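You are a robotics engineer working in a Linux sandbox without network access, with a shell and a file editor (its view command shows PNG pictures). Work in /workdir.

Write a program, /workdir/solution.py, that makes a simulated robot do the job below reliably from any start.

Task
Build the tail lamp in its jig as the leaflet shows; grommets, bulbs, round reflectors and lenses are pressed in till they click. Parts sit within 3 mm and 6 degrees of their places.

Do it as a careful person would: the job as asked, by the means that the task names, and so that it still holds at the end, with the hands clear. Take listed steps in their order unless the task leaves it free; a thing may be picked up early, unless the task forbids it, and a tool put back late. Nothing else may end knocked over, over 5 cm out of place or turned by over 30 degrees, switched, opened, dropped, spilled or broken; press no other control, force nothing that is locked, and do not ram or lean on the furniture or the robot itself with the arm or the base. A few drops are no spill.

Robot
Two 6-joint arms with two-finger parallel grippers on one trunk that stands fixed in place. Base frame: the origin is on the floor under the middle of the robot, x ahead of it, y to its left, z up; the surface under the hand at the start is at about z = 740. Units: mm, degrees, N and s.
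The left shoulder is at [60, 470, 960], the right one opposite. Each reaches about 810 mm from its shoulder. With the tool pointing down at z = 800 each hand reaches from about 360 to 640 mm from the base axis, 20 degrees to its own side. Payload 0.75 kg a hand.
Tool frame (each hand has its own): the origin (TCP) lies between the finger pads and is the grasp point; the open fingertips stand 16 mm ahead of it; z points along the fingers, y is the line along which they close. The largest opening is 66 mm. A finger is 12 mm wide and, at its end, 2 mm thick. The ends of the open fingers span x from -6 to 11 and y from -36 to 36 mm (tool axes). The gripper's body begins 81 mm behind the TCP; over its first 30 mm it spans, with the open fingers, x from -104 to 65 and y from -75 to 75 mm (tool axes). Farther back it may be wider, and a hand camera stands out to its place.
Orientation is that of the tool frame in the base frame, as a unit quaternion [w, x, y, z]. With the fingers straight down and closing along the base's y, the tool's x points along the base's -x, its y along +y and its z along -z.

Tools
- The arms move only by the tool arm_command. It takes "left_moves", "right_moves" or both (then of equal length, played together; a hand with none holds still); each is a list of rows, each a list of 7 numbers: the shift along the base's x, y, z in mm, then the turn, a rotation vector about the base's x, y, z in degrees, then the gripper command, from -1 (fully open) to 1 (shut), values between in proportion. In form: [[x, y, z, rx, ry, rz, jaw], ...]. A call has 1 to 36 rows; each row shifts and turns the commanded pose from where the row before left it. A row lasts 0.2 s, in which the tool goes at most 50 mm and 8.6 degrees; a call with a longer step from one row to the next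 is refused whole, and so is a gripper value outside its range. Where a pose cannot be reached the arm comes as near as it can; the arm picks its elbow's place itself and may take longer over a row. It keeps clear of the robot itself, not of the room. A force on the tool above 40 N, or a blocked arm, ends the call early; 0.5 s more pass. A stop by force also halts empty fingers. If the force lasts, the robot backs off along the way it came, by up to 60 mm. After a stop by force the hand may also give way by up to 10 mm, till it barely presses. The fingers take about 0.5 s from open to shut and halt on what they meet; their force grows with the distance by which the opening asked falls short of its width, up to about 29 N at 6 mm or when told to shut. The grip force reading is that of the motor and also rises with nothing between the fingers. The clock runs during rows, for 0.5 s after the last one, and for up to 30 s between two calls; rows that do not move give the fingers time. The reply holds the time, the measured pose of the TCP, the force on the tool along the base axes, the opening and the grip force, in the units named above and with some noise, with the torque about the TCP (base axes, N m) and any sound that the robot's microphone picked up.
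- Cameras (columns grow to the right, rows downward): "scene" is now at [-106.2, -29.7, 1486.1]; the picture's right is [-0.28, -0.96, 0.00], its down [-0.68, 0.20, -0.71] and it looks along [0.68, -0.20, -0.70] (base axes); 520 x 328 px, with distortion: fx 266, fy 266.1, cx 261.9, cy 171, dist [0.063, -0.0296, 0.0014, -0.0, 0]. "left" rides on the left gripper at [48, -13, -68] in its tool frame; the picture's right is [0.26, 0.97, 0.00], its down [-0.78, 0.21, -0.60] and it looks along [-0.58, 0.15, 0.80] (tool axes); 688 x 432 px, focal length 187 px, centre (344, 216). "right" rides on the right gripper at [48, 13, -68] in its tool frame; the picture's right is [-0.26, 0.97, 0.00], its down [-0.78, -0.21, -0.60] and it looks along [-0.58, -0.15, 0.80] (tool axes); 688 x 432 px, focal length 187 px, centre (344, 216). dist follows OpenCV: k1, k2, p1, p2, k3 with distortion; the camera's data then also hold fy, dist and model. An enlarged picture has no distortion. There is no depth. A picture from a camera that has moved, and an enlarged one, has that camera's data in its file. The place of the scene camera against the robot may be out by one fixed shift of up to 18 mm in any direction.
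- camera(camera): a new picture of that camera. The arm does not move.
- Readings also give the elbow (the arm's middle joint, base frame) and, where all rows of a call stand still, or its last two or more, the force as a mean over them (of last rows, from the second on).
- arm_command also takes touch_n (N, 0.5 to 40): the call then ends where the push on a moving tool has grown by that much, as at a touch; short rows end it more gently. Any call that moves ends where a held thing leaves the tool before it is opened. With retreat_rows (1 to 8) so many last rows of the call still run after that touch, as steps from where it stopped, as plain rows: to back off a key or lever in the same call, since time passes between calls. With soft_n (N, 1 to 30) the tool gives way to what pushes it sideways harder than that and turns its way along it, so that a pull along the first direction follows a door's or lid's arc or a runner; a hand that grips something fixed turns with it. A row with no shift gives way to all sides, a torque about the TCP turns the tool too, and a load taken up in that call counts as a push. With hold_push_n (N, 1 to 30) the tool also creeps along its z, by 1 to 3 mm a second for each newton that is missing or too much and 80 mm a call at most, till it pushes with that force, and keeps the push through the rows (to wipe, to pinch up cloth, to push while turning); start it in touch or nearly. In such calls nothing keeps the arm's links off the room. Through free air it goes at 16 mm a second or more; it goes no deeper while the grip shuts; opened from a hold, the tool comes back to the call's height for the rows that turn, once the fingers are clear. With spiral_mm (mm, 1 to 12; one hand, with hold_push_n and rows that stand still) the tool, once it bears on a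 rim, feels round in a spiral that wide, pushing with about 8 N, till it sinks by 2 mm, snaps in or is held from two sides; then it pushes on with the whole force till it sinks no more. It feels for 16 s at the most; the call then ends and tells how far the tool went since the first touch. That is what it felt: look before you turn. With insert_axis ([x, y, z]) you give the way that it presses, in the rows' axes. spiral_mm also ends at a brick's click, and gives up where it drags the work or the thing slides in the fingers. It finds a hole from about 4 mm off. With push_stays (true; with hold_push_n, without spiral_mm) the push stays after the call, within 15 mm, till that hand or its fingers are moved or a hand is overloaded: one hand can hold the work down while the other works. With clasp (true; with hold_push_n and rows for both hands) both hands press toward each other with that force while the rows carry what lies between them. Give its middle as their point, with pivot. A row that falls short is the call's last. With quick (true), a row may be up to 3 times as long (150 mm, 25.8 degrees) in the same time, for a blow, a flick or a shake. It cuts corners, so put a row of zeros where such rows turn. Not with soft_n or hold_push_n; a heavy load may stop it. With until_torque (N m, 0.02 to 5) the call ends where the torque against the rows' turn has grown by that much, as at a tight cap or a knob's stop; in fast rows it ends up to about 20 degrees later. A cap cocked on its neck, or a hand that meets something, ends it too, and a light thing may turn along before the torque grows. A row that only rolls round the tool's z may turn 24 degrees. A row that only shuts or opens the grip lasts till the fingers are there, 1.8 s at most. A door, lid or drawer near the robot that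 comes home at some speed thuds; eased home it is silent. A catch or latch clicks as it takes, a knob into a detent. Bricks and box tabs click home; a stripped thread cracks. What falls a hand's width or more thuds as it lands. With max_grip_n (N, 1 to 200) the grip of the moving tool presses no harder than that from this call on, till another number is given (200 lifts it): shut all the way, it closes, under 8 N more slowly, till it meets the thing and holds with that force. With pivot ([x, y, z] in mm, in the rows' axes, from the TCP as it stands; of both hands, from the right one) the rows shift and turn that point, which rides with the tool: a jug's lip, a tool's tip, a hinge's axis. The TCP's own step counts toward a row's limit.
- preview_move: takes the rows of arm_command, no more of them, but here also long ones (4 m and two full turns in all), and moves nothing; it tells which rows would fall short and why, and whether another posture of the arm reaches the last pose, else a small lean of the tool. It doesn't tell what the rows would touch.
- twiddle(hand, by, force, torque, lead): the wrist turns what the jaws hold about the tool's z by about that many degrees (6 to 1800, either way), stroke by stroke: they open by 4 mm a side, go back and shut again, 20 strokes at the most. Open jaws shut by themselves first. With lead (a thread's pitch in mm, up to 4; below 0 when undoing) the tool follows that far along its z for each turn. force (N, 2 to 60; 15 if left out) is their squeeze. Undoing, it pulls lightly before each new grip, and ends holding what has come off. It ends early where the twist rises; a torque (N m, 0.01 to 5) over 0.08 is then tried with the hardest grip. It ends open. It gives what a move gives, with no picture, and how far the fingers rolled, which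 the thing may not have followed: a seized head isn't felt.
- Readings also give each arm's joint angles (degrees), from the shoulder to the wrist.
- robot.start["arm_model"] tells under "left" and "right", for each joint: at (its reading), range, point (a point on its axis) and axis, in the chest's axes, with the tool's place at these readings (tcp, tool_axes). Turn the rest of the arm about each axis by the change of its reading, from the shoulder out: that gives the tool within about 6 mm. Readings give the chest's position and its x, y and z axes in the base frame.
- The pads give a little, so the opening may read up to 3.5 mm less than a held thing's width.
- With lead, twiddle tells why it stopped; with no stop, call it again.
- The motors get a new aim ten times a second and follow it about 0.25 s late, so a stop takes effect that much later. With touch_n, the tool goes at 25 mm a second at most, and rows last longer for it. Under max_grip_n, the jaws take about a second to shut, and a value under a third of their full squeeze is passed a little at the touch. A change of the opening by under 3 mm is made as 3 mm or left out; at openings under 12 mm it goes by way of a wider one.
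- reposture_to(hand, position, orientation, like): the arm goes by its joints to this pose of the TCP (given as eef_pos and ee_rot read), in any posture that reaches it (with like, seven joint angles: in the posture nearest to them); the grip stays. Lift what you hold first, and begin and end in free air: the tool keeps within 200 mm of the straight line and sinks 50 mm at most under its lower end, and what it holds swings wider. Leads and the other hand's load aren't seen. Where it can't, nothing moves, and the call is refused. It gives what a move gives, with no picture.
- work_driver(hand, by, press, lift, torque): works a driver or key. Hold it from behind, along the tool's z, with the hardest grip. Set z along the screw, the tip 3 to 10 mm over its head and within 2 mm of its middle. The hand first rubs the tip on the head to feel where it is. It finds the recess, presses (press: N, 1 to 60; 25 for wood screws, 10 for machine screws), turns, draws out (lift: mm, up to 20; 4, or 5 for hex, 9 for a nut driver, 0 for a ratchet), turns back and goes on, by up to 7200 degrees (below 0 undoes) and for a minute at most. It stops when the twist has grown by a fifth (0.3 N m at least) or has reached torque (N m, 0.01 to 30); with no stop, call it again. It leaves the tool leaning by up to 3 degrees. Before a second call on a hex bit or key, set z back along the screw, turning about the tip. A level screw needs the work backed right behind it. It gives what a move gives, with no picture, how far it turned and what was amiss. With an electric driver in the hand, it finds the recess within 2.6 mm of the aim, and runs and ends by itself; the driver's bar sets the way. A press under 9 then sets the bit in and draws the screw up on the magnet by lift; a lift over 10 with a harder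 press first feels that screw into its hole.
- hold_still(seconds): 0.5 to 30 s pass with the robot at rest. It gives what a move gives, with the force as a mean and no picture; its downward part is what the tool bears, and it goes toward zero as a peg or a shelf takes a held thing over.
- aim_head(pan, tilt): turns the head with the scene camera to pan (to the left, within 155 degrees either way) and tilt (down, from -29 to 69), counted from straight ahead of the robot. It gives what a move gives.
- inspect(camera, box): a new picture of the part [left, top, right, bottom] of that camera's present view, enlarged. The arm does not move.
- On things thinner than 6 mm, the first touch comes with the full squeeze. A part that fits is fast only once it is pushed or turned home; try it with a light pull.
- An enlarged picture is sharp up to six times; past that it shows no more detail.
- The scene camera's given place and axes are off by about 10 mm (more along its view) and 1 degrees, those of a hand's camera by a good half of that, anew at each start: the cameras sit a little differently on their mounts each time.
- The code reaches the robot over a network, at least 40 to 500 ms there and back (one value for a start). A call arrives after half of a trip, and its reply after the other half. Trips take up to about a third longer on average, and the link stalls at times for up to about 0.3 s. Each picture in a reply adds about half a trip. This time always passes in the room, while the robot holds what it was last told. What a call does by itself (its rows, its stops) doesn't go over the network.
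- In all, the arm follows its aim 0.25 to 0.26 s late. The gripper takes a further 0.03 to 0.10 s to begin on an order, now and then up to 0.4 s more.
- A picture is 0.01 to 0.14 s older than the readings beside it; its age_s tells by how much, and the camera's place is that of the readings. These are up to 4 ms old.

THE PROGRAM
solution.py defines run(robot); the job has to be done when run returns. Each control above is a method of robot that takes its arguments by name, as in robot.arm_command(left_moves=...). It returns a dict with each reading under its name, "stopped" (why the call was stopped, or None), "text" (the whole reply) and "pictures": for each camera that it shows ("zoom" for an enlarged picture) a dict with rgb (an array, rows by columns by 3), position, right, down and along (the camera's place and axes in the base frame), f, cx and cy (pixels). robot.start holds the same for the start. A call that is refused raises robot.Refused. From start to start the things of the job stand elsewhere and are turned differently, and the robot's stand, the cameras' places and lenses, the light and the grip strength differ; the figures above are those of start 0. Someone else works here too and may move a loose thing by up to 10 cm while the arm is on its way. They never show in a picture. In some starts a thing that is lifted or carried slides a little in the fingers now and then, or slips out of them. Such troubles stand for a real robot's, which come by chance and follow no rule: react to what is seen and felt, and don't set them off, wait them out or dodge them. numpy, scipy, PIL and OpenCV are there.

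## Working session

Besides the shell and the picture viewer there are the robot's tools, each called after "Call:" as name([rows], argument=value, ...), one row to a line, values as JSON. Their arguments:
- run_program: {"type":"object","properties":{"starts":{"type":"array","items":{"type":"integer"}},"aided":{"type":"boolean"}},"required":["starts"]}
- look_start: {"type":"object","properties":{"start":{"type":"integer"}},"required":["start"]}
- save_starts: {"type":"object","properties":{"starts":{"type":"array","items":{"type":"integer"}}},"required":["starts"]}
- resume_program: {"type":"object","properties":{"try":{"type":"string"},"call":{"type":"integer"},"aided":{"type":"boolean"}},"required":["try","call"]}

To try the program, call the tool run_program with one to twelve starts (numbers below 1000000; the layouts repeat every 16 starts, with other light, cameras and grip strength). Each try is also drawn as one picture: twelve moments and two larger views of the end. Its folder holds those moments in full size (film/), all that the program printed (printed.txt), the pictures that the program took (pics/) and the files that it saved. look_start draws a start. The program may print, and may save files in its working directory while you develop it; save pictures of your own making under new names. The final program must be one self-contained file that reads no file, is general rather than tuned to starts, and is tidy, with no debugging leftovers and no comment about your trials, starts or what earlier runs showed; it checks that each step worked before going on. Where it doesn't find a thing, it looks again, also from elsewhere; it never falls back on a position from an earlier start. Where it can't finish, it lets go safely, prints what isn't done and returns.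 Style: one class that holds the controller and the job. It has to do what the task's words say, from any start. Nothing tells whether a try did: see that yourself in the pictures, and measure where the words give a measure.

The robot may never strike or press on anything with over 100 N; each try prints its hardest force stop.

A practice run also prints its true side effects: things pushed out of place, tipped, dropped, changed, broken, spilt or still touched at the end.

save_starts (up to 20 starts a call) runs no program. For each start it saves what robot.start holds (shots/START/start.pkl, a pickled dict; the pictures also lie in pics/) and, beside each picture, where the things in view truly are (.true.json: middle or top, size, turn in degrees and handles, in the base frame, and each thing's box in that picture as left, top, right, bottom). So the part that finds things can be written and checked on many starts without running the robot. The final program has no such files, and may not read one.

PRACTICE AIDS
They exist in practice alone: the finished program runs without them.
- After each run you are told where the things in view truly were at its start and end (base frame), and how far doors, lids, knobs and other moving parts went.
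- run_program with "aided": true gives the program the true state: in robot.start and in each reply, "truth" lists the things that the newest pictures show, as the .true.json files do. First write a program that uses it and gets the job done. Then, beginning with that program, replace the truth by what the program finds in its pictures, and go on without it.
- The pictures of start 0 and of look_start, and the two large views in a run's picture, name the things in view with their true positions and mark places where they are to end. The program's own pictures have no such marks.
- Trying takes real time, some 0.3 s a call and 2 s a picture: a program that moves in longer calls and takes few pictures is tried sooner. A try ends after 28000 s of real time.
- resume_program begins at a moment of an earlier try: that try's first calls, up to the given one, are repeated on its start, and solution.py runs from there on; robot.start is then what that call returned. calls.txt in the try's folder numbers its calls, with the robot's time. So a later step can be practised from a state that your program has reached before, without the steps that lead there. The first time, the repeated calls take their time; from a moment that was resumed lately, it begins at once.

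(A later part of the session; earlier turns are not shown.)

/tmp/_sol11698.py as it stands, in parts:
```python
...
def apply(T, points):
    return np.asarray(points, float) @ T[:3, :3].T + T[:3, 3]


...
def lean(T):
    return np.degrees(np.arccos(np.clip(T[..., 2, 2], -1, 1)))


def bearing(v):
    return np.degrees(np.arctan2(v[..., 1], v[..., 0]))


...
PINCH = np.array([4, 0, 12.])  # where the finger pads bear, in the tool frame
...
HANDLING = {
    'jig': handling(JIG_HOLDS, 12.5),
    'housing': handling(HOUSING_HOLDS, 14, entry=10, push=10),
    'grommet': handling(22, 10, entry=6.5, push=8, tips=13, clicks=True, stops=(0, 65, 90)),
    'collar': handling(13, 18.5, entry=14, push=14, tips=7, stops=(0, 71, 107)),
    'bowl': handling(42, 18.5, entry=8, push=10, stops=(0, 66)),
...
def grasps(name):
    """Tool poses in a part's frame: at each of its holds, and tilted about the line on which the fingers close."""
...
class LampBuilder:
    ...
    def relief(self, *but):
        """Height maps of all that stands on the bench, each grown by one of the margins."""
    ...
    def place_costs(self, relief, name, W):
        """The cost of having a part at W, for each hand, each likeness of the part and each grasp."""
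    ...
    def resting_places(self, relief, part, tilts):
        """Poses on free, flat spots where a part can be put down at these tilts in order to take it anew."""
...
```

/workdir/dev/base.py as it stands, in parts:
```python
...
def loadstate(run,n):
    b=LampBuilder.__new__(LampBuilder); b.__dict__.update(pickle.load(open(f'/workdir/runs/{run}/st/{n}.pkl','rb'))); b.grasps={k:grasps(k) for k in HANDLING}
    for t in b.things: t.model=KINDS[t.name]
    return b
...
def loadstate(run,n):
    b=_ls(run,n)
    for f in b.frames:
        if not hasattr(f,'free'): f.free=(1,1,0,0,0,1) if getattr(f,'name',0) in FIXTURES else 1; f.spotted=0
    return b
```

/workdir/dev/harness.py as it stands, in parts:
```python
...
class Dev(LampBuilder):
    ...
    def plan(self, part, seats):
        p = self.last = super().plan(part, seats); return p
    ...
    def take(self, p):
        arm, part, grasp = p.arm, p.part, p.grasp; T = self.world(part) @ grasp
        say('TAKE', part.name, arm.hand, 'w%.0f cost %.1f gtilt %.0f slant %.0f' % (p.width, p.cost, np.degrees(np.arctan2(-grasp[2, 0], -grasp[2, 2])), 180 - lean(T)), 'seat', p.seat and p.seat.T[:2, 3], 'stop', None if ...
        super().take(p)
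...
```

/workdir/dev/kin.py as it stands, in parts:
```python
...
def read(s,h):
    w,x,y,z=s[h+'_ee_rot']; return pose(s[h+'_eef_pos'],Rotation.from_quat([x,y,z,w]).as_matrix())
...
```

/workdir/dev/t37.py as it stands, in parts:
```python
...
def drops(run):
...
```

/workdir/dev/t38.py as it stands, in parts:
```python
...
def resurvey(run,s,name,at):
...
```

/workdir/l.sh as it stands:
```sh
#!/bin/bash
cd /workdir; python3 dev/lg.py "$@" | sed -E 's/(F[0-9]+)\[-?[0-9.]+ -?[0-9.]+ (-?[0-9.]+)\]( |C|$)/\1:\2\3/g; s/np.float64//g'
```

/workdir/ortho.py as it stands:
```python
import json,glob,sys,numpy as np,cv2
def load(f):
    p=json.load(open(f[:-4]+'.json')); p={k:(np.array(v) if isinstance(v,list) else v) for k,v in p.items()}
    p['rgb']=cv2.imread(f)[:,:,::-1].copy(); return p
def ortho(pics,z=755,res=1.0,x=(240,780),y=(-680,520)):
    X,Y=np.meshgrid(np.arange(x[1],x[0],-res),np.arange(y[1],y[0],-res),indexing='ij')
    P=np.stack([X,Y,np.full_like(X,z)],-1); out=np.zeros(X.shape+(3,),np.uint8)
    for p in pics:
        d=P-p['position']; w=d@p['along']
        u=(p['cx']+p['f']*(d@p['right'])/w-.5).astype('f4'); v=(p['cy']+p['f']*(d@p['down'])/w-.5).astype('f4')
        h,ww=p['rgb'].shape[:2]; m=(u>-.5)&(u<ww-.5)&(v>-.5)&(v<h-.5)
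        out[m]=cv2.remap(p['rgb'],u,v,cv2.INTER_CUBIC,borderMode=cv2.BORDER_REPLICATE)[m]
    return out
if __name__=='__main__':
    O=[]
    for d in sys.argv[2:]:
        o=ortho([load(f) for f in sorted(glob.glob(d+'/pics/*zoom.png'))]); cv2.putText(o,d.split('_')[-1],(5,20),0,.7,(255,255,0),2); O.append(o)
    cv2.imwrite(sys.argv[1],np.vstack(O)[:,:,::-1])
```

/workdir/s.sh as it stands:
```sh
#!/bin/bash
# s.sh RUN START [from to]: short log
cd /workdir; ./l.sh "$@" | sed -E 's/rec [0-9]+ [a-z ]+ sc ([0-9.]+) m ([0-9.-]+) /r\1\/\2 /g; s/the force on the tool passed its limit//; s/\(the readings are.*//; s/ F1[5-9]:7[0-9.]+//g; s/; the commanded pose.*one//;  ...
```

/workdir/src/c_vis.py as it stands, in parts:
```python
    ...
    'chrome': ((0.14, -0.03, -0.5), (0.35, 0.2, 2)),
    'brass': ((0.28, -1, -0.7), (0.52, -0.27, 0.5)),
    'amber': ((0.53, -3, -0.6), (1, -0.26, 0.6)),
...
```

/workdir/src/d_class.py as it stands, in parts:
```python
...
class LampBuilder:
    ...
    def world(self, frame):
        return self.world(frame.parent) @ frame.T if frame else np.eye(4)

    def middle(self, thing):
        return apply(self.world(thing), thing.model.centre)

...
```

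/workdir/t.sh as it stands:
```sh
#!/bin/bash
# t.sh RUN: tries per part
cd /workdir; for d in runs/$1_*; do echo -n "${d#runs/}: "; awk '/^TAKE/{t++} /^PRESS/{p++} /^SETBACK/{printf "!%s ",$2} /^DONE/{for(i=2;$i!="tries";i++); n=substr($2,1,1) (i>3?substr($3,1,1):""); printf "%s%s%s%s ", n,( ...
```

```bash
cd /workdir; sed -i "s/'brass': ((0.28, -1, -0.7), (0.52, -0.27, 0.5))/'brass': ((0.28, -1, -0.7), (0.52, -0.245, 0.5))/" src/c_vis.py; cat dev/t35.py; cat dev/t6.py; cat all.sh; cat dev/t37.py; cat dev/t34.py
```

```text
exec(open('dev/t23.py').read().split("if __name__")[0])
for run in sys.argv[1:]:
    t0=time.time(); b,v,tr=surveyed(run); out=[]; pairs=[]
    tr=[t for t in tr if N.get(t['name'],t['name']) in KINDS]
    def near(t,off=0):
        c=[x for x in b.known() if x.name==N.get(t['name'],t['name'])]
        return min(c,key=lambda x:norm(b.middle(x)-off-t['centre'])) if c else None
    off=np.median([b.middle(near(t))-t['centre'] for t in tr if near(t) and t['centre'][1]<-100],axis=0)
    for t in tr:
        x=near(t,off)
        if not x: continue
        W=b.world(x); d=b.middle(x)-off-t['centre']
        if norm(d)>(12 if t['centre'][1]<-100 else 40) or abs(lean(W)-t['tilt'])>12: out.append('%s%s d%s tilt %d/%d'%(x.name,t['centre'][:2],d.round(),lean(W),t['tilt']))
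    print(run,'%.0fs'%(time.time()-t0),'miss',[x.name for x in b.things if not x.found],'low',['%s %.2f'%(x.name,x.fit.merit) for x in b.known() if x.fit.merit<.45],*out,flush=True)
exec(open('dev/base.py').read())
def state(i):
    b=LampBuilder(Record(start=pickle.load(open(f'shots/{i}/start.pkl','rb')))); g=b.grasps; b.__dict__.update(pickle.load(open(f'v/state{i}.pkl','rb'))); b.grasps=g; [(setattr(t,'model',KINDS[t.name]),setattr(t,'tried',[])) for t in b.things]; return b
def tiltof(G): return np.degrees(np.arctan2(-G[2,0],-G[2,2]))
def why(b,part,s):
    r=b.relief(part); flat=[x*0+700 for x in r]; f=lambda r,W:b.place_costs(r,part.name,W).min((1,2)).round(1)
    return '\n    %s %s lean %d: take %s| seat %s %s| pl %d'%(part.name,b.middle(part)[:2].round(),lean(b.world(part)),f(r,b.world(part)),s.T[:2,3],f(r,b.world(s)),len(b.resting_places(r,part,HANDLING[part.name].stops)))
if __name__=='__main__':
  for i in map(int,sys.argv[1:]):
    b=state(i); t0=time.time(); out=['JIG %s y%d e%.0f'%(b.jig.T[:2,3].round(),bearing(b.jig.T[:,0]),b.effort(b.jig.T[None])[0])]
    for _ in range(5):
        p=b.plan_slide()
        if not p: break
        if p.in_way:
            b.lane[:]=0; cv2.fillConvexPoly(b.lane,cv2.convexHull((p.track-GRID).reshape(-1,2)[:,::-1].astype('i4')),1); b.lane=cv2.dilate(b.lane,disc(15))
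            q=b.plan(p.in_way[0],[]); out.append('ASIDE %s %.1f %s'%(q.part.name,q.cost,None if q.stop is None else q.stop[:2,3].round())); b.lane[:]=0
            if q.stop is not None: q.part.T=q.stop
            continue
        out.append('-> %s y%d e%.0f %s'%(apply(p.goal,[0,0,0])[:2].round(),bearing(p.goal[:,0]),b.effort(p.goal[None])[0],p.arm.hand[0]+str(apply(p.grasp,PINCH)[:2].round())+'t%d c%.1f'%(tiltof(p.grasp),b.crowding(b.relief(),(b.jig.T@p.grasp)[None],p.width+9)[0]))); b.jig.T=p.goal
    out.append('%.0fs'%(time.time()-t0))
    for s in b.seats:
        S=[x for x in b.seats if x.name==s.name and not x.part]
        c=[b.plan(p,S) for p in b.loose(s.name)]
        if not c: out.append(s.name+'?'); continue
        p=min(c,key=lambda p:p.cost); s=p.seat
        if p.cost>5: out.append(why(b,p.part,s)+' => %s%d%s/%.1f'%(p.arm.hand[0].upper(),tiltof(p.grasp),'*%d'%lean(p.stop) if p.stop is not None else '',p.cost))
        elif s.name=='housing': out.append('H w%d t%d c%.1f'%(p.width,tiltof(p.grasp),p.cost))
        p.part.T,p.part.parent,p.part.seat,s.part=s.T,s.parent,s,p.part
    print(i,*out,'%.0fs'%(time.time()-t0),flush=True)
#!/bin/bash
cd /workdir; python3 $1 0 1 2 3 4 5 6 7 > /tmp/a.txt 2>&1 & python3 $1 8 9 10 11 12 13 14 15 > /tmp/b.txt 2>&1; wait; cat /tmp/a.txt /tmp/b.txt | sed -E 's/ +/ /g; s/\[ /[/g; s/\.? ?\]/]/g; s/\. / /g'
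# where did the dropped parts end, and did the survey after it find them
exec(open('dev/t23.py').read().split("if __name__")[0])
import re
def drops(run):
    L=readlog(run); ns=sorted(int(os.path.basename(f)[:-4]) for f in glob.glob(f'runs/{run}/st/*.pkl'))
    for m in re.finditer(r'DROP ([a-z ]+) (\d+) (\d+) (\d+)',open(f'runs/{run}/dbg.txt').read()):
        name,n=m[1],int(m[2]); s0=max(k for k in ns if k<n); s=min(k for k in ns if k>n); T={}
        for i in range(s-7,s+1):
            for t in L[i][2].get('truth') or []:
                if N.get(t['name'],t['name'])==name: T[tuple(t['centre'])]=t
        b0=loadstate(run,s0); old=[b0.middle(x) for x in b0.known() if x.name==name]
        new=[t for t in T.values() if min(norm(o-t['centre']) for o in old)>18]
        yield name,n,s,(new or [None])[0],m[3]+'/'+m[4]
if __name__=='__main__':
  I=[]
  for run in sys.argv[1:]:
    for name,n,s,t,k in drops(run):
        b=loadstate(run,s)
        if name=='housing': continue
        if not t: print(run[-2:],name,s,k,'no truth; missing',[x.name for x in b.things if not x.found]); continue
        x=min(b.loose(name) or [b.jig],key=lambda x:norm(b.middle(x)-t['centre'])); d=norm(b.middle(x)-t['centre']); loc=apply(inv(b.world(b.housing)),t['centre']).round()
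        on=abs(loc[0])<140 and -95<loc[1]<72
        if d>15 or abs(lean(b.world(x))-t['tilt'])>20 or on:
            print(run[-2:],name,s,k,t['centre'],'t',t['tilt'],'LAMP %s'%loc if on else '','d%.0f lean %.0f'%(d,lean(b.world(x))))
            u,v=project(b.overview,apply(inv(b.world(b.head)),t['centre'])).astype(int); im=cv2.copyMakeBorder(cv2.imread(f'runs/{run}/o/{s:04d}_survey.jpg'),300,300,300,300,0)[v+250:v+350,u+250:u+350,::-1]
            if im.size and 'lens' not in name: im=cv2.resize((255*(im/255)**.7).astype('u1'),None,fx=2.4,fy=2.4,interpolation=cv2.INTER_CUBIC); cv2.putText(im,run[-2:]+name,(3,14),0,.5,(255,0,0),2); I.append(im)
  sheet(I,6)
exec(open('dev/t23.py').read().split("if __name__")[0])
WHO=sys.argv[2:]
class D(LampBuilder):
    def recognise(s,view,thing,pixel):
        f=super().recognise(view,thing,pixel)
        if thing.name in WHO and f.merit>.2: print(thing.name,pixel.round(),apply(f.world,thing.model.centre).round(),apply(s.world(view.camera)@f.T,thing.model.centre).round(),'l%d y%d sc%.2f m%.2f col%.2f sp%.2f'%(lean(f.world),bearing(f.world[:,0]),f.score,f.merit,f.colour,f.spill),f.propped)
        return f
    def adopt(s,view,thing,fit):
        super().adopt(view,thing,fit)
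        if thing.name in WHO: print(' ADOPT',thing.name,s.middle(thing).round())
    def surprise(s,r,H):
        x=super().surprise(r,H)
        if x>12: print('NIS',x)
        return x
b,v,tr=surveyed(sys.argv[1],D)
print([(t['name'],t['centre'],t['tilt']) for t in tr if N.get(t['name'],t['name']) in WHO])
```

```bash
cd /workdir; (python3 dev/t35.py $(cd runs; ls -d 027_start* 029_start65) > /tmp/a.txt 2>&1 & python3 dev/t35.py $(cd runs; ls -d 028_start*) > /tmp/b.txt 2>&1; wait); cat /tmp/a.txt /tmp/b.txt | cut -c1-300
```

```text
027_start34 29s miss [] low []
027_start38 31s miss [] low []
027_start39 36s miss [] low []
027_start40 26s miss [] low []
027_start41 34s miss [] low [] white bulb[612.0, -336.0] d[-10.   5.   9.] tilt 0/0
027_start44 38s miss [] low []
027_start45 36s miss [] low [] collar[385.0, -480.0] d[-6.  6.  9.] tilt 0/0
027_start46 30s miss [] low [] white bulb[664.0, -434.0] d[-10.   7.   9.] tilt 1/0
029_start65 68s miss [] low ['bowl 0.43']
028_start48 28s miss [] low []
028_start49 54s miss [] low ['bowl 0.36']
028_start51 38s miss [] low []
028_start52 43s miss [] low ['bowl 0.43']
028_start53 61s miss [] low [] collar[302.0, -286.0] d[ 3.  3. -2.] tilt 108/0
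028_start56 27s miss [] low []
028_start58 54s miss [] low [] white bulb[612.0, -282.0] d[-11.   4.   9.] tilt 0/0
028_start59 36s miss [] low []
028_start63 53s miss [] low [] collar[617.0, -483.0] d[-9.  5. 10.] tilt 68/71
```

```bash
cd /workdir; cat > dev/t40.py <<'E'
exec(open('dev/t38.py').read().split("\nif __name__")[0])
def tiltof(G): return np.degrees(np.arctan2(-G[2,0],-G[2,2]))
for a in sys.argv[1:]:
    st,s=a.split(':'); run='029_start'+st; name,n,s,t,k=next(d for d in drops(run) if d[2]==int(s))
    b,v,part=resurvey(run,s,name,t and t['centre']); S=[x for x in b.seats if x.name==name and not x.part]
    for k in range(5):
        t0=time.time(); p=b.plan(part,S)
        print(a,name,b.middle(part).round(),'lean %d'%lean(b.world(part)),'cost %.1f'%p.cost,p.arm.hand,'w',p.width,'hold',apply(p.grasp,PINCH).round(),'gt %d'%tiltof(p.grasp),'slant %d'%(180-lean(b.world(part)@p.grasp)),'%.0fs'%(time.time()-t0),flush=True)
        if p.stop is None or np.isinf(p.cost): break
        part.T=p.stop
E
(python3 dev/t40.py 66:453 72:442 71:673 & python3 dev/t40.py 70:812 66:908; wait)
```

```text
70:812 red lens [452.  78. 758.] lean 179 cost 13.9 left w 56 hold [-25.   0.  23.] gt -142 slant 37 1s
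66:453 red lens [503. 188. 768.] lean 178 cost inf left w 56 hold [ 0.  0. 23.] gt -180 slant 1 1s
70:812 red lens [420. 324. 807.] lean 90 cost 6.0 left w 56 hold [ 0.  0. 26.] gt 45 slant 45 1s
70:812 red lens [500. 300. 767.] lean 0 cost -0.0 left w 56 hold [ 0.  0. 25.] gt 7 slant 7 0s
66:908 amber lens [329. 101. 767.] lean 178 cost 12.3 left w 58 hold [ 0.  0. 23.] gt -135 slant 46 2s
66:908 amber lens [340.  84. 777.] lean 90 cost 6.1 right w 58 hold [ 0.  0. 26.] gt -44 slant 45 2s
66:908 amber lens [ 396. -212.  758.] lean 0 cost -0.0 right w 58 hold [ 0.  0. 25.] gt 7 slant 7 0s
72:442 red lens [425.  30. 759.] lean 178 cost inf left w 56 hold [ 0.  0. 23.] gt -180 slant 1 0s
71:673 red lens [434.  91. 782.] lean 17 cost 0.4 left w 56 hold [ 0.  0. 25.] gt 15 slant 8 0s
```

```bash
cd /workdir; cat > dev/t41.py <<'E'
exec(open('dev/t38.py').read().split("\nif __name__")[0])
for a in sys.argv[1:]:
    st,s=a.split(':'); run='029_start'+st; name,n,s,t,k=next(d for d in drops(run) if d[2]==int(s))
    b,v,part=resurvey(run,s,name,t and t['centre']); S=[x for x in b.seats if x.name==name and not x.part]
    r=b.relief(part); G=b.grasps[name]; take=b.place_costs(r,name,b.world(part)).min(1)
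    print(a,'yaw',bearing(b.world(part)[:,0]))
    for h in (0,1): print(' take',h,sorted(set(G.tilts[np.isfinite(take[h])].tolist())))
    f=b.place_costs(r,name,b.world(S[0])).min(1)
    for h in (0,1): print(' fit',h,sorted(set(G.tilts[np.isfinite(f[h])].tolist())))
    pl=b.resting_places(r,part,HANDLING[name].stops); print(len(pl),sum(lean(W)>45 for W in pl),sum(abs(W[2,0])>.9 for W in pl))
    for sel in ([W for W in pl if abs(W[2,0])>.9],[W for W in pl if abs(W[2,1])>.9],[W for W in pl if W[2,2]>.9]):
      if sel:
        st=np.array([b.place_costs(r,name,W).min(1) for W in sel]).min(0)
        for h in (0,1): print(' stop',h,sorted(set(G.tilts[np.isfinite(st[h])].tolist())))
E
(python3 dev/t41.py 66:453 >/tmp/a.txt & python3 dev/t41.py 72:442 >/tmp/b.txt; wait); cat /tmp/a.txt /tmp/b.txt
```

```text
66:453 yaw 137.3161148929052
 take 0 [-180.0, -172.5, -165.0, -157.5, -150.0, 157.5, 165.0, 172.5]
 take 1 []
 fit 0 [-60.0, -52.5, -45.0, -37.5, -30.0, -22.5, -15.0, -7.5, 15.0, 22.5, 30.0, 37.5, 45.0, 52.5]
 fit 1 [-60.0, -52.5, -45.0, -37.5, -30.0, -22.5, -15.0, -7.5, 0.0, 7.5, 15.0, 22.5, 30.0, 37.5, 45.0, 52.5]
298 240 120
 stop 0 [-150.0, -142.5, -135.0, -127.5, -120.0, -112.5, -105.0, -97.5, -90.0, -82.5, -75.0, -67.5, -60.0, -52.5, -45.0, -37.5, -30.0, 30.0, 37.5, 45.0, 52.5, 60.0, 67.5, 75.0, 82.5, 90.0, 97.5, 105.0, 112.5, 120.0, 127.5, 135.0, 142.5, 150.0]
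 stop 1 [-150.0, -142.5, -135.0, -127.5, -120.0, -112.5, -105.0, -97.5, -90.0, -82.5, -75.0, -67.5, -60.0, -52.5, -45.0, -37.5, -30.0, 30.0, 37.5, 45.0, 52.5, 60.0, 67.5, 75.0, 82.5, 90.0, 97.5, 105.0, 112.5, 120.0, 127.5, 135.0, 142.5, 150.0]
 stop 0 []
 stop 1 []
 stop 0 [-52.5, -45.0, -37.5, -30.0, -22.5, -15.0, -7.5, 0.0, 7.5, 15.0, 22.5, 30.0, 37.5, 45.0, 52.5, 60.0]
 stop 1 [-52.5, -45.0, -37.5, -30.0, -22.5, -15.0, -7.5, 0.0, 7.5, 15.0, 22.5, 30.0, 37.5, 45.0, 52.5, 60.0]
72:442 yaw -0.055440989591977755
 take 0 []
 take 1 []
 fit 0 [-52.5, -45.0, -37.5, -30.0, -22.5, -15.0, -7.5, 7.5, 15.0, 22.5, 30.0, 37.5, 45.0, 52.5]
 fit 1 [-52.5, -45.0, -37.5, -30.0, -22.5, -15.0, -7.5, 0.0, 7.5, 15.0, 22.5, 30.0, 37.5, 45.0, 52.5]
291 234 120
 stop 0 [-150.0, -142.5, -135.0, -127.5, -120.0, -112.5, -105.0, -97.5, -90.0, -82.5, -75.0, -67.5, -60.0, -52.5, -45.0, -37.5, -30.0, 30.0, 37.5, 45.0, 52.5, 60.0, 67.5, 75.0, 82.5, 90.0, 97.5, 105.0, 112.5, 120.0, 127.5, 135.0, 142.5, 150.0]
 stop 1 [-150.0, -142.5, -135.0, -127.5, -120.0, -112.5, -105.0, -97.5, -90.0, -82.5, -75.0, -67.5, -60.0, -52.5, -45.0, -37.5, -30.0, 30.0, 37.5, 45.0, 52.5, 60.0, 67.5, 75.0, 82.5, 90.0, 97.5, 105.0, 112.5, 120.0, 127.5, 135.0, 142.5, 150.0]
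 stop 0 []
 stop 1 []
 stop 0 [-52.5, -45.0, -37.5, -30.0, -22.5, -15.0, -7.5, 0.0, 7.5, 15.0, 22.5, 30.0, 37.5, 45.0, 52.5, 60.0]
 stop 1 [-52.5, -45.0, -37.5, -30.0, -22.5, -15.0, -7.5, 0.0, 7.5, 15.0, 22.5, 30.0, 37.5, 45.0, 52.5, 60.0]
```

```bash
cd /workdir; for r in 026 027 028; do ./t.sh $r | sed 's/END.*//'; done; ./t.sh 029 | grep -E 'start6[58]'
```

```text
026_start32: h g/p1 g/p1 g/p1 c2 c !285 c/t3 b b b b wb !562 wb/t2 ab ab r r rl/p1 !818 !886 !953 !1020 
026_start33: h g/p1 g/p1 g/t2/p1 c c c b b b b/t2 wb wb3/p1 ab ab r r rl/p1 al/p1 !745 !773 !803 !844 !872 !900 
026_start35: h/t2 g/p1 g/p1 g3/p1 c3 c2 c b b2 b !465 b !593 wb4/t2 !666 !680 !708 !750 
026_start36: h g/t2/p1 g/p1 g/t2/p1 c c !346 c/t3 b b b !499 !513 !545 !577 !593 
026_start37: h g/p1 !154 g/t2/p1 g/t2/p1 c c c b b b !436 b wb !510 wb8/t2/p1 ab2 ab/p1 r2 r !805 !916 !953 
026_start42: h g/p1 g/p1 g/t2/p1 c c c2/p1 b b b b wb wb ab ab/t2 r r rl/p1 !737 al/t2/p3 al/p1 
026_start43: h g/p1 g/p1 g4/p1 c c4 c b b b b wb wb ab !634 ab/t2 r/p1 r/t2 rl/p1 al/p1 !875 !919 !952 al/t4/p1 
026_start47: h g/p1 g/p1 g/p1 c c/p1 !325 !349 c/t4 b b b !494 b/t2 wb wb/t2/p1 ab/p1 ab/t2 r/p1 r rl5/p2 al/p1 al/p2 
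027_start34: h g/p1 g3/p1 g/p1 c2 c c/p1 b2 b2 b b2 wb/p1 wb ab3 ab r r/p1 !804 rl/t2/p1 al/p1 al/p1 
027_start38: h g/p1 g/p1 !189 g/t4/p1 c/p1 c c b b b b wb wb ab ab r r rl2/p1 !784 al/t2/p3 al/p1 
027_start39: h g/p1 g/p1 g/p1 c c c b b b2 b wb wb ab ab r r rl/p1 al/p1 al/p1 
027_start40: h g/p1 g/p1 g/p1 c c4/p1 c4 b4 b2 b b wb wb ab ab r/p1 r/p1 rl/p1 !808 !894 !968 !1040 !1113 !1183 !1255 !1327 
027_start41: h g/p1 !149 g/p1 g/p1 c c/p1 c/p1 b b b b2 wb wb ab/p1 ab/t2/p1 r r/p1 rl/p1 al/p1 al/p1 
027_start44: h2 g/p1 g/p1 g/p1 c c c/t2 b b b b/t2 wb wb ab ab/p1 r r rl/p1 !748 al/t2/p3 al/p1 
027_start45: h g/p1 g/p1 g/p1 c c/p1 c b b b b wb wb ab ab/t2 r r/t3 rl/p1 al/p1 al/t2/p1 
027_start46: h g2/p1 g/p1 g/p1 c c c b b b b wb/p1 wb ab ab r/p1 r/t2 rl/p1 !754 al/t2/p3 al/p1 
028_start48: h g/p1 g2/p1 g/p1 c c4 !342 !372 !402 !426 c/t6 b2 b2 b b wb wb/p1 ab ab r/p1 r !796 rl/t2/p1 !911 al/t2/p3 al/p1 
028_start49: !86 !104 !177 !250 !266 !339 !355 !428 
028_start51: h/t2 g/p1 g/p1 g/p1 c c !320 c/t2 b b b b wb wb/t2 ab ab r r/t3 rl/p1 al/p1 al/p1 
028_start52: !42 h g/p1 g/p1 g4/t3/p1 c !380 !490 c2/t5/p2 b b b/t2 !673 !689 !705 !744 !776 
028_start53: h g/p1 g/p1 g/p1 c c c b b b b/t2 wb wb/t2 ab ab/p1 r r rl/p1 !756 al/t2/p3 al/p1 
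028_start56: h g/p1 g/p1 g/p1 c c c b b2 b4 b4 wb wb ab ab r r2/p1 rl/p1 !756 al/t2/p3 al/p1 
028_start58: h g/p1 g/p1 g/p1 c2 c c b b b2 !406 b3/t2 wb wb ab ab/t2/p1 r/p1 r/p1 rl/p1 al/p1 al/p1 
028_start59: h g/p1 g/p1 g/p1 c c c b b b b2 wb wb ab ab/p1 r r4/t3 rl/p1 al/p1 al/p1 
028_start63: h g/p1 g/p1 g/p1 c c2 !302 !345 c/t4 b b3 b b2 wb wb/t2 ab ab/t2/p1 r/p1 r/p1 rl/p1 al/p1 al/p1 
029_start65: h g/p1 g/p1 g/t2/p1 c c c/p2 b b b/t2 b/t2 wb wb ab ab/p1 r r rl/p1 !740 !793 !834 al/t4/p2 !966 !1039 !1112 !1185 !1258 !1331 !1404 END cpu 493 rss 309END quit
029_start68: !42 h g/p1 g/p1 g/t3/p1 c c c3/t2/p2 b4 b b/t2 b4/t2 wb/p1 wb ab2 ab/p1 r r2/t3 rl/p1 al/p1 al/p1 END cpu 289 rss 299
```

```bash
cd /workdir; cat > dev/t42.py <<'E'
exec(open('dev/base.py').read())
for d in sorted(glob.glob('runs/02[6789]_start*')):
    run=d[5:]; ns=sorted(int(os.path.basename(f)[:-4]) for f in glob.glob(f'runs/{run}/st/*.pkl'))
    b0,b=loadstate(run,ns[0]),loadstate(run,ns[-1]); out=[]
    for x0,x in zip(b0.things,b.things):
        if x.name=='amber lens' and x.seat:
            D=inv(b0.world(b0.trays[1]))@b0.world(x0); out.append((int(x.seat.T[0,3]),D[:2,3].round().astype(int).tolist(),int(bearing(D[:,0]))%180,len(getattr(x,'tried',[]) or [])))
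    if out: print(run,int(run.split('start')[1])%16,'tray',int(bearing(b0.world(b0.trays[1])[:,0])),'jig',int(bearing(b0.world(b0.jig)[:,0])),len(b.seats),sorted(out))
E
python3 dev/t42.py
```

```text
026_start33 1 tray 0 jig -90 20 [(-92, [-33, -80], 91, 0)]
026_start42 10 tray 1 jig -1 20 [(-92, [-35, -56], 9, 0), (92, [-121, 2], 64, 0)]
026_start43 11 tray 2 jig 171 20 [(-92, [-34, -82], 88, 0), (92, [-116, -80], 90, 0)]
026_start47 15 tray 3 jig 9 20 [(-92, [-45, -83], 90, 0), (92, [-115, -80], 90, 0)]
027_start34 2 tray 0 jig -4 20 [(-92, [-32, -80], 90, 1), (92, [-117, -80], 90, 1)]
027_start38 6 tray 0 jig -90 20 [(-92, [-32, -80], 90, 1), (92, [-117, -80], 89, 2)]
027_start39 7 tray 3 jig 174 20 [(-92, [-28, -80], 90, 1), (92, [-113, -80], 90, 1)]
027_start40 8 tray 9 jig -11 20 [(-92, [-113, -80], 90, 1)]
027_start41 9 tray 0 jig 0 20 [(-92, [-32, -80], 90, 1), (92, [-117, -80], 91, 1)]
027_start44 12 tray -6 jig -167 20 [(-92, [-29, -81], 90, 2), (92, [-113, -80], 89, 1)]
027_start45 13 tray 0 jig 177 20 [(-92, [-32, -82], 88, 1), (92, [-117, -80], 90, 1)]
027_start46 14 tray -1 jig 13 20 [(-92, [-32, -80], 90, 1), (92, [-117, -80], 90, 2)]
028_start48 0 tray 0 jig 174 20 [(-92, [-32, -80], 90, 1), (92, [-117, -80], 90, 2)]
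028_start51 3 tray 0 jig -90 20 [(-92, [-34, -82], 89, 1), (92, [-121, -44], 0, 1)]
028_start53 5 tray -1 jig 178 20 [(-92, [-28, -80], 91, 2), (92, [-113, -80], 91, 1)]
028_start56 8 tray 9 jig -12 20 [(-92, [-29, -81], 90, 1), (92, [-113, -80], 90, 2)]
028_start58 10 tray 1 jig 0 20 [(-92, [-37, -56], 8, 1)]
028_start59 11 tray 2 jig 171 20 [(-92, [-34, -82], 89, 1), (92, [-116, -80], 90, 1)]
028_start63 15 tray 3 jig 8 20 [(-92, [-46, -83], 91, 1), (92, [-117, -80], 90, 1)]
029_start65 1 tray 1 jig -90 20 [(92, [-83, -81], 1, 2)]
029_start66 2 tray 0 jig -3 7 [(-92, [-32, -80], 90, 1)]
029_start68 4 tray 0 jig -14 20 [(-92, [-32, -80], 90, 1), (92, [-117, -80], 90, 1)]
029_start70 6 tray 0 jig -89 6 [(-92, [-32, -80], 91, 1), (92, [-117, -81], 89, 2)]
029_start71 7 tray 4 jig 174 7 [(92, [-32, -80], 90, 1)]
029_start72 8 tray 8 jig -12 8 [(-92, [-29, -80], 90, 1), (92, [-114, -80], 90, 2)]
029_start73 9 tray 0 jig 0 8 [(-92, [-32, -81], 89, 1), (92, [-117, -81], 90, 2)]
029_start75 11 tray 2 jig 171 8 [(92, [-117, -80], 90, 1)]
```

```bash
cd /workdir; ./s.sh 027 40 700 900 | cut -c1-900; echo; ./s.sh 029 71 | grep -n 'amber lens' | cut -c1-700 | head
```

```text
 DONE reflector tries 1 C t=1269 [0 0 0] ?
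@700 EXAM red lens [371 230 767] lean 0 cost 0.8 left e[-2.7 3.6 -0.9] yaw 100/99 tilt 0/0
TAKE red lens left w56 cost 0.9 gtilt 23 slant 23 seat [0 0] grip 712 55.1 32.8
hover 722 [-0.7 -0.7 10.5] F0:7.1 F4:2.9 F7:1 F10:0.1
PRESS 732 [0.8 -0.4 -1.3] 0.5 F4:828.3 F10:828.2 F16:828 F22:827.1C slant 14 left DONE red lens tries 1 C t=1344 [0 0 0] e[1.3 5 -0.2] yaw 0/179 tilt 0/0
@746 EXAM amber lens [309 88 767] lean 0 cost 0.0 left e[-0.2 2.7 -1] yaw 100/99 tilt 0/0
TAKE amber lens left w56 cost 0.0 gtilt 7 slant 7 seat [-92 0] grip 755 54.8 33.3
hover 764 [0 -0.4 10.3] F0:4.3 F4:1.3 F7:-0.7 F10:-0.7
PRESS 774 [0.3 -0.1 -1.1] 0.2 F4:826.7 F10:826.5 F16:826.5 F22:826.4 F26:826.3 F30:826.3 F34:826.2 slant 3 left
PRESS 791 [0.2 0 -1.1] 0.3 F4:826.7 F10:826.7 F16:826.6 F22:826.5 F26:826.4 F30:826.4 F34:826.3 slant 3 left
SETBACK 808 the amber lens is not home
@818 EXAM amber lens [278 -55 802] lean 0 cost 0.0 right e[1.7 4.4 -1] yaw 0/0 tilt 1/0
TAKE amber lens right w56 cost -0.0 gtilt 7 slant 7 seat [92 0] grip 827 54.8 33.3 F4:808.6
TUG 831 True
@834 EXAM amber lens [392 101 767] lean 0 cost 1.9 right e[-1.9 6.9 -1.1] yaw 100/99 tilt 0/0
TAKE amber lens right w56 cost 1.9 gtilt 30 slant 30 seat [92 0] grip 845 54.8 32.8
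hover 851 [0.5 0.6 10.5] F0:4.6 F4:0.6 F7:0.5 F10:-0.1
PRESS 861 [0.5 -0.5 -0.5] 1.1 F4:827.5 F10:827.4 F16:827.4 F22:827.4 F26:827.4 F30:827.6
!! 874 stopped in row 4 (right hand):  at 40 N 
PRESS 877 [-0.1 0 -0.9] 0.6 F4:827.6 F10:827.5 F16:827.6 F22:827.5 F26:827.4 F30:827.3 F34:827.3 slant 4 right
SETBACK 894 the amber lens is not home

80:@744 EXAM amber lens [350 186 767] lean 0 cost -0.0 left NIS21 e[0 -1 -0.7] yaw 95/94 tilt 0/0
81:TAKE amber lens left w56 cost -0.0 gtilt 7 slant 7 seat [92 0] grip 755 54.8 33.7
82:!! 758 None thud, thud DROP amber lens 759 8 18 [343 98 856]
83:SETBACK 759 test drop survey 771 missing ['amber lens']
84:@771 EXAM amber lens [435 193 767] lean 0 cost 0.0 left NIS16 e[-0.2 0.3 -0.8] yaw 95/94 tilt 0/0
85:TAKE amber lens left w56 cost 0.0 gtilt 7 slant 7 seat [92 0] grip 778 54.8 32.9
87:PRESS 796 [0.1 -0.2 0.6] 0.4 F4:827.4 F10:827.3 F16:827.1 F22:826.1C slant 0 left DONE amber lens tries 1 t=1362 [0 0 0] e[2.7 0.7 0] yaw 173/173 tilt 0/0
88:@807 survey 816 missing ['amber lens'] r0.55/0.23 lean 92 moved [175.8 696.4 -72.1] r0.42/0.19 lean 1 moved [185.8 722.6 -97.1] r0.22/-0.07 lean 178 moved [174.7 770.1 -96.7] r0.71/0.07 lean 1 moved [230.3 727.8 -97.2] r0.41/-0.14 lean 1 moved [476.6 -205.5 -96.9] r0.76/0.07 lean 93 moved [421.4 -267.7 -77.8] r0.71/0.01 lean 87 moved [418.5 -233.5 -95.8] r0.56/-0.13 lean 2 moved [488.4 -244.8 -96.7] r0.45/-0.02 lean 0 moved [492.6 -329.5 -97.6] r0.45/-0.12 lean 1 moved [406.1 -334.4 -97.2]
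89:SETBACK 871 no amber lens is to be seen survey 881 missing ['amber lens']
90:@881 survey 889 missing ['amber lens'] r0.58/0.23 lean 92 moved [173.7 693.5 -70.5] r0.44/0.10 lean 0 moved [189.9 768.5 -97.7] r0.35/-0.18 lean 178 moved [179.1 821.1 -96.8] r0.73/0.10 lean 1 moved [229 726.9 -97.3] r0.44/-0.14 lean 1 moved [475.8 -205.6 -97.2] r0.72/0.03 lean 93 moved [422.6 -267.9 -74.5] r0.70/-0.15 lean 87 moved [456.1 -226.2 -89.2] r0.49/-0.11 lean 82 moved [472.5 -234.4 -80.2] r0.44/-0.04 lean 1 moved [491.2 -330.2 -97.4] r0.87/0.03 lean 81 moved [399.6 -332.9 -79.8]
```

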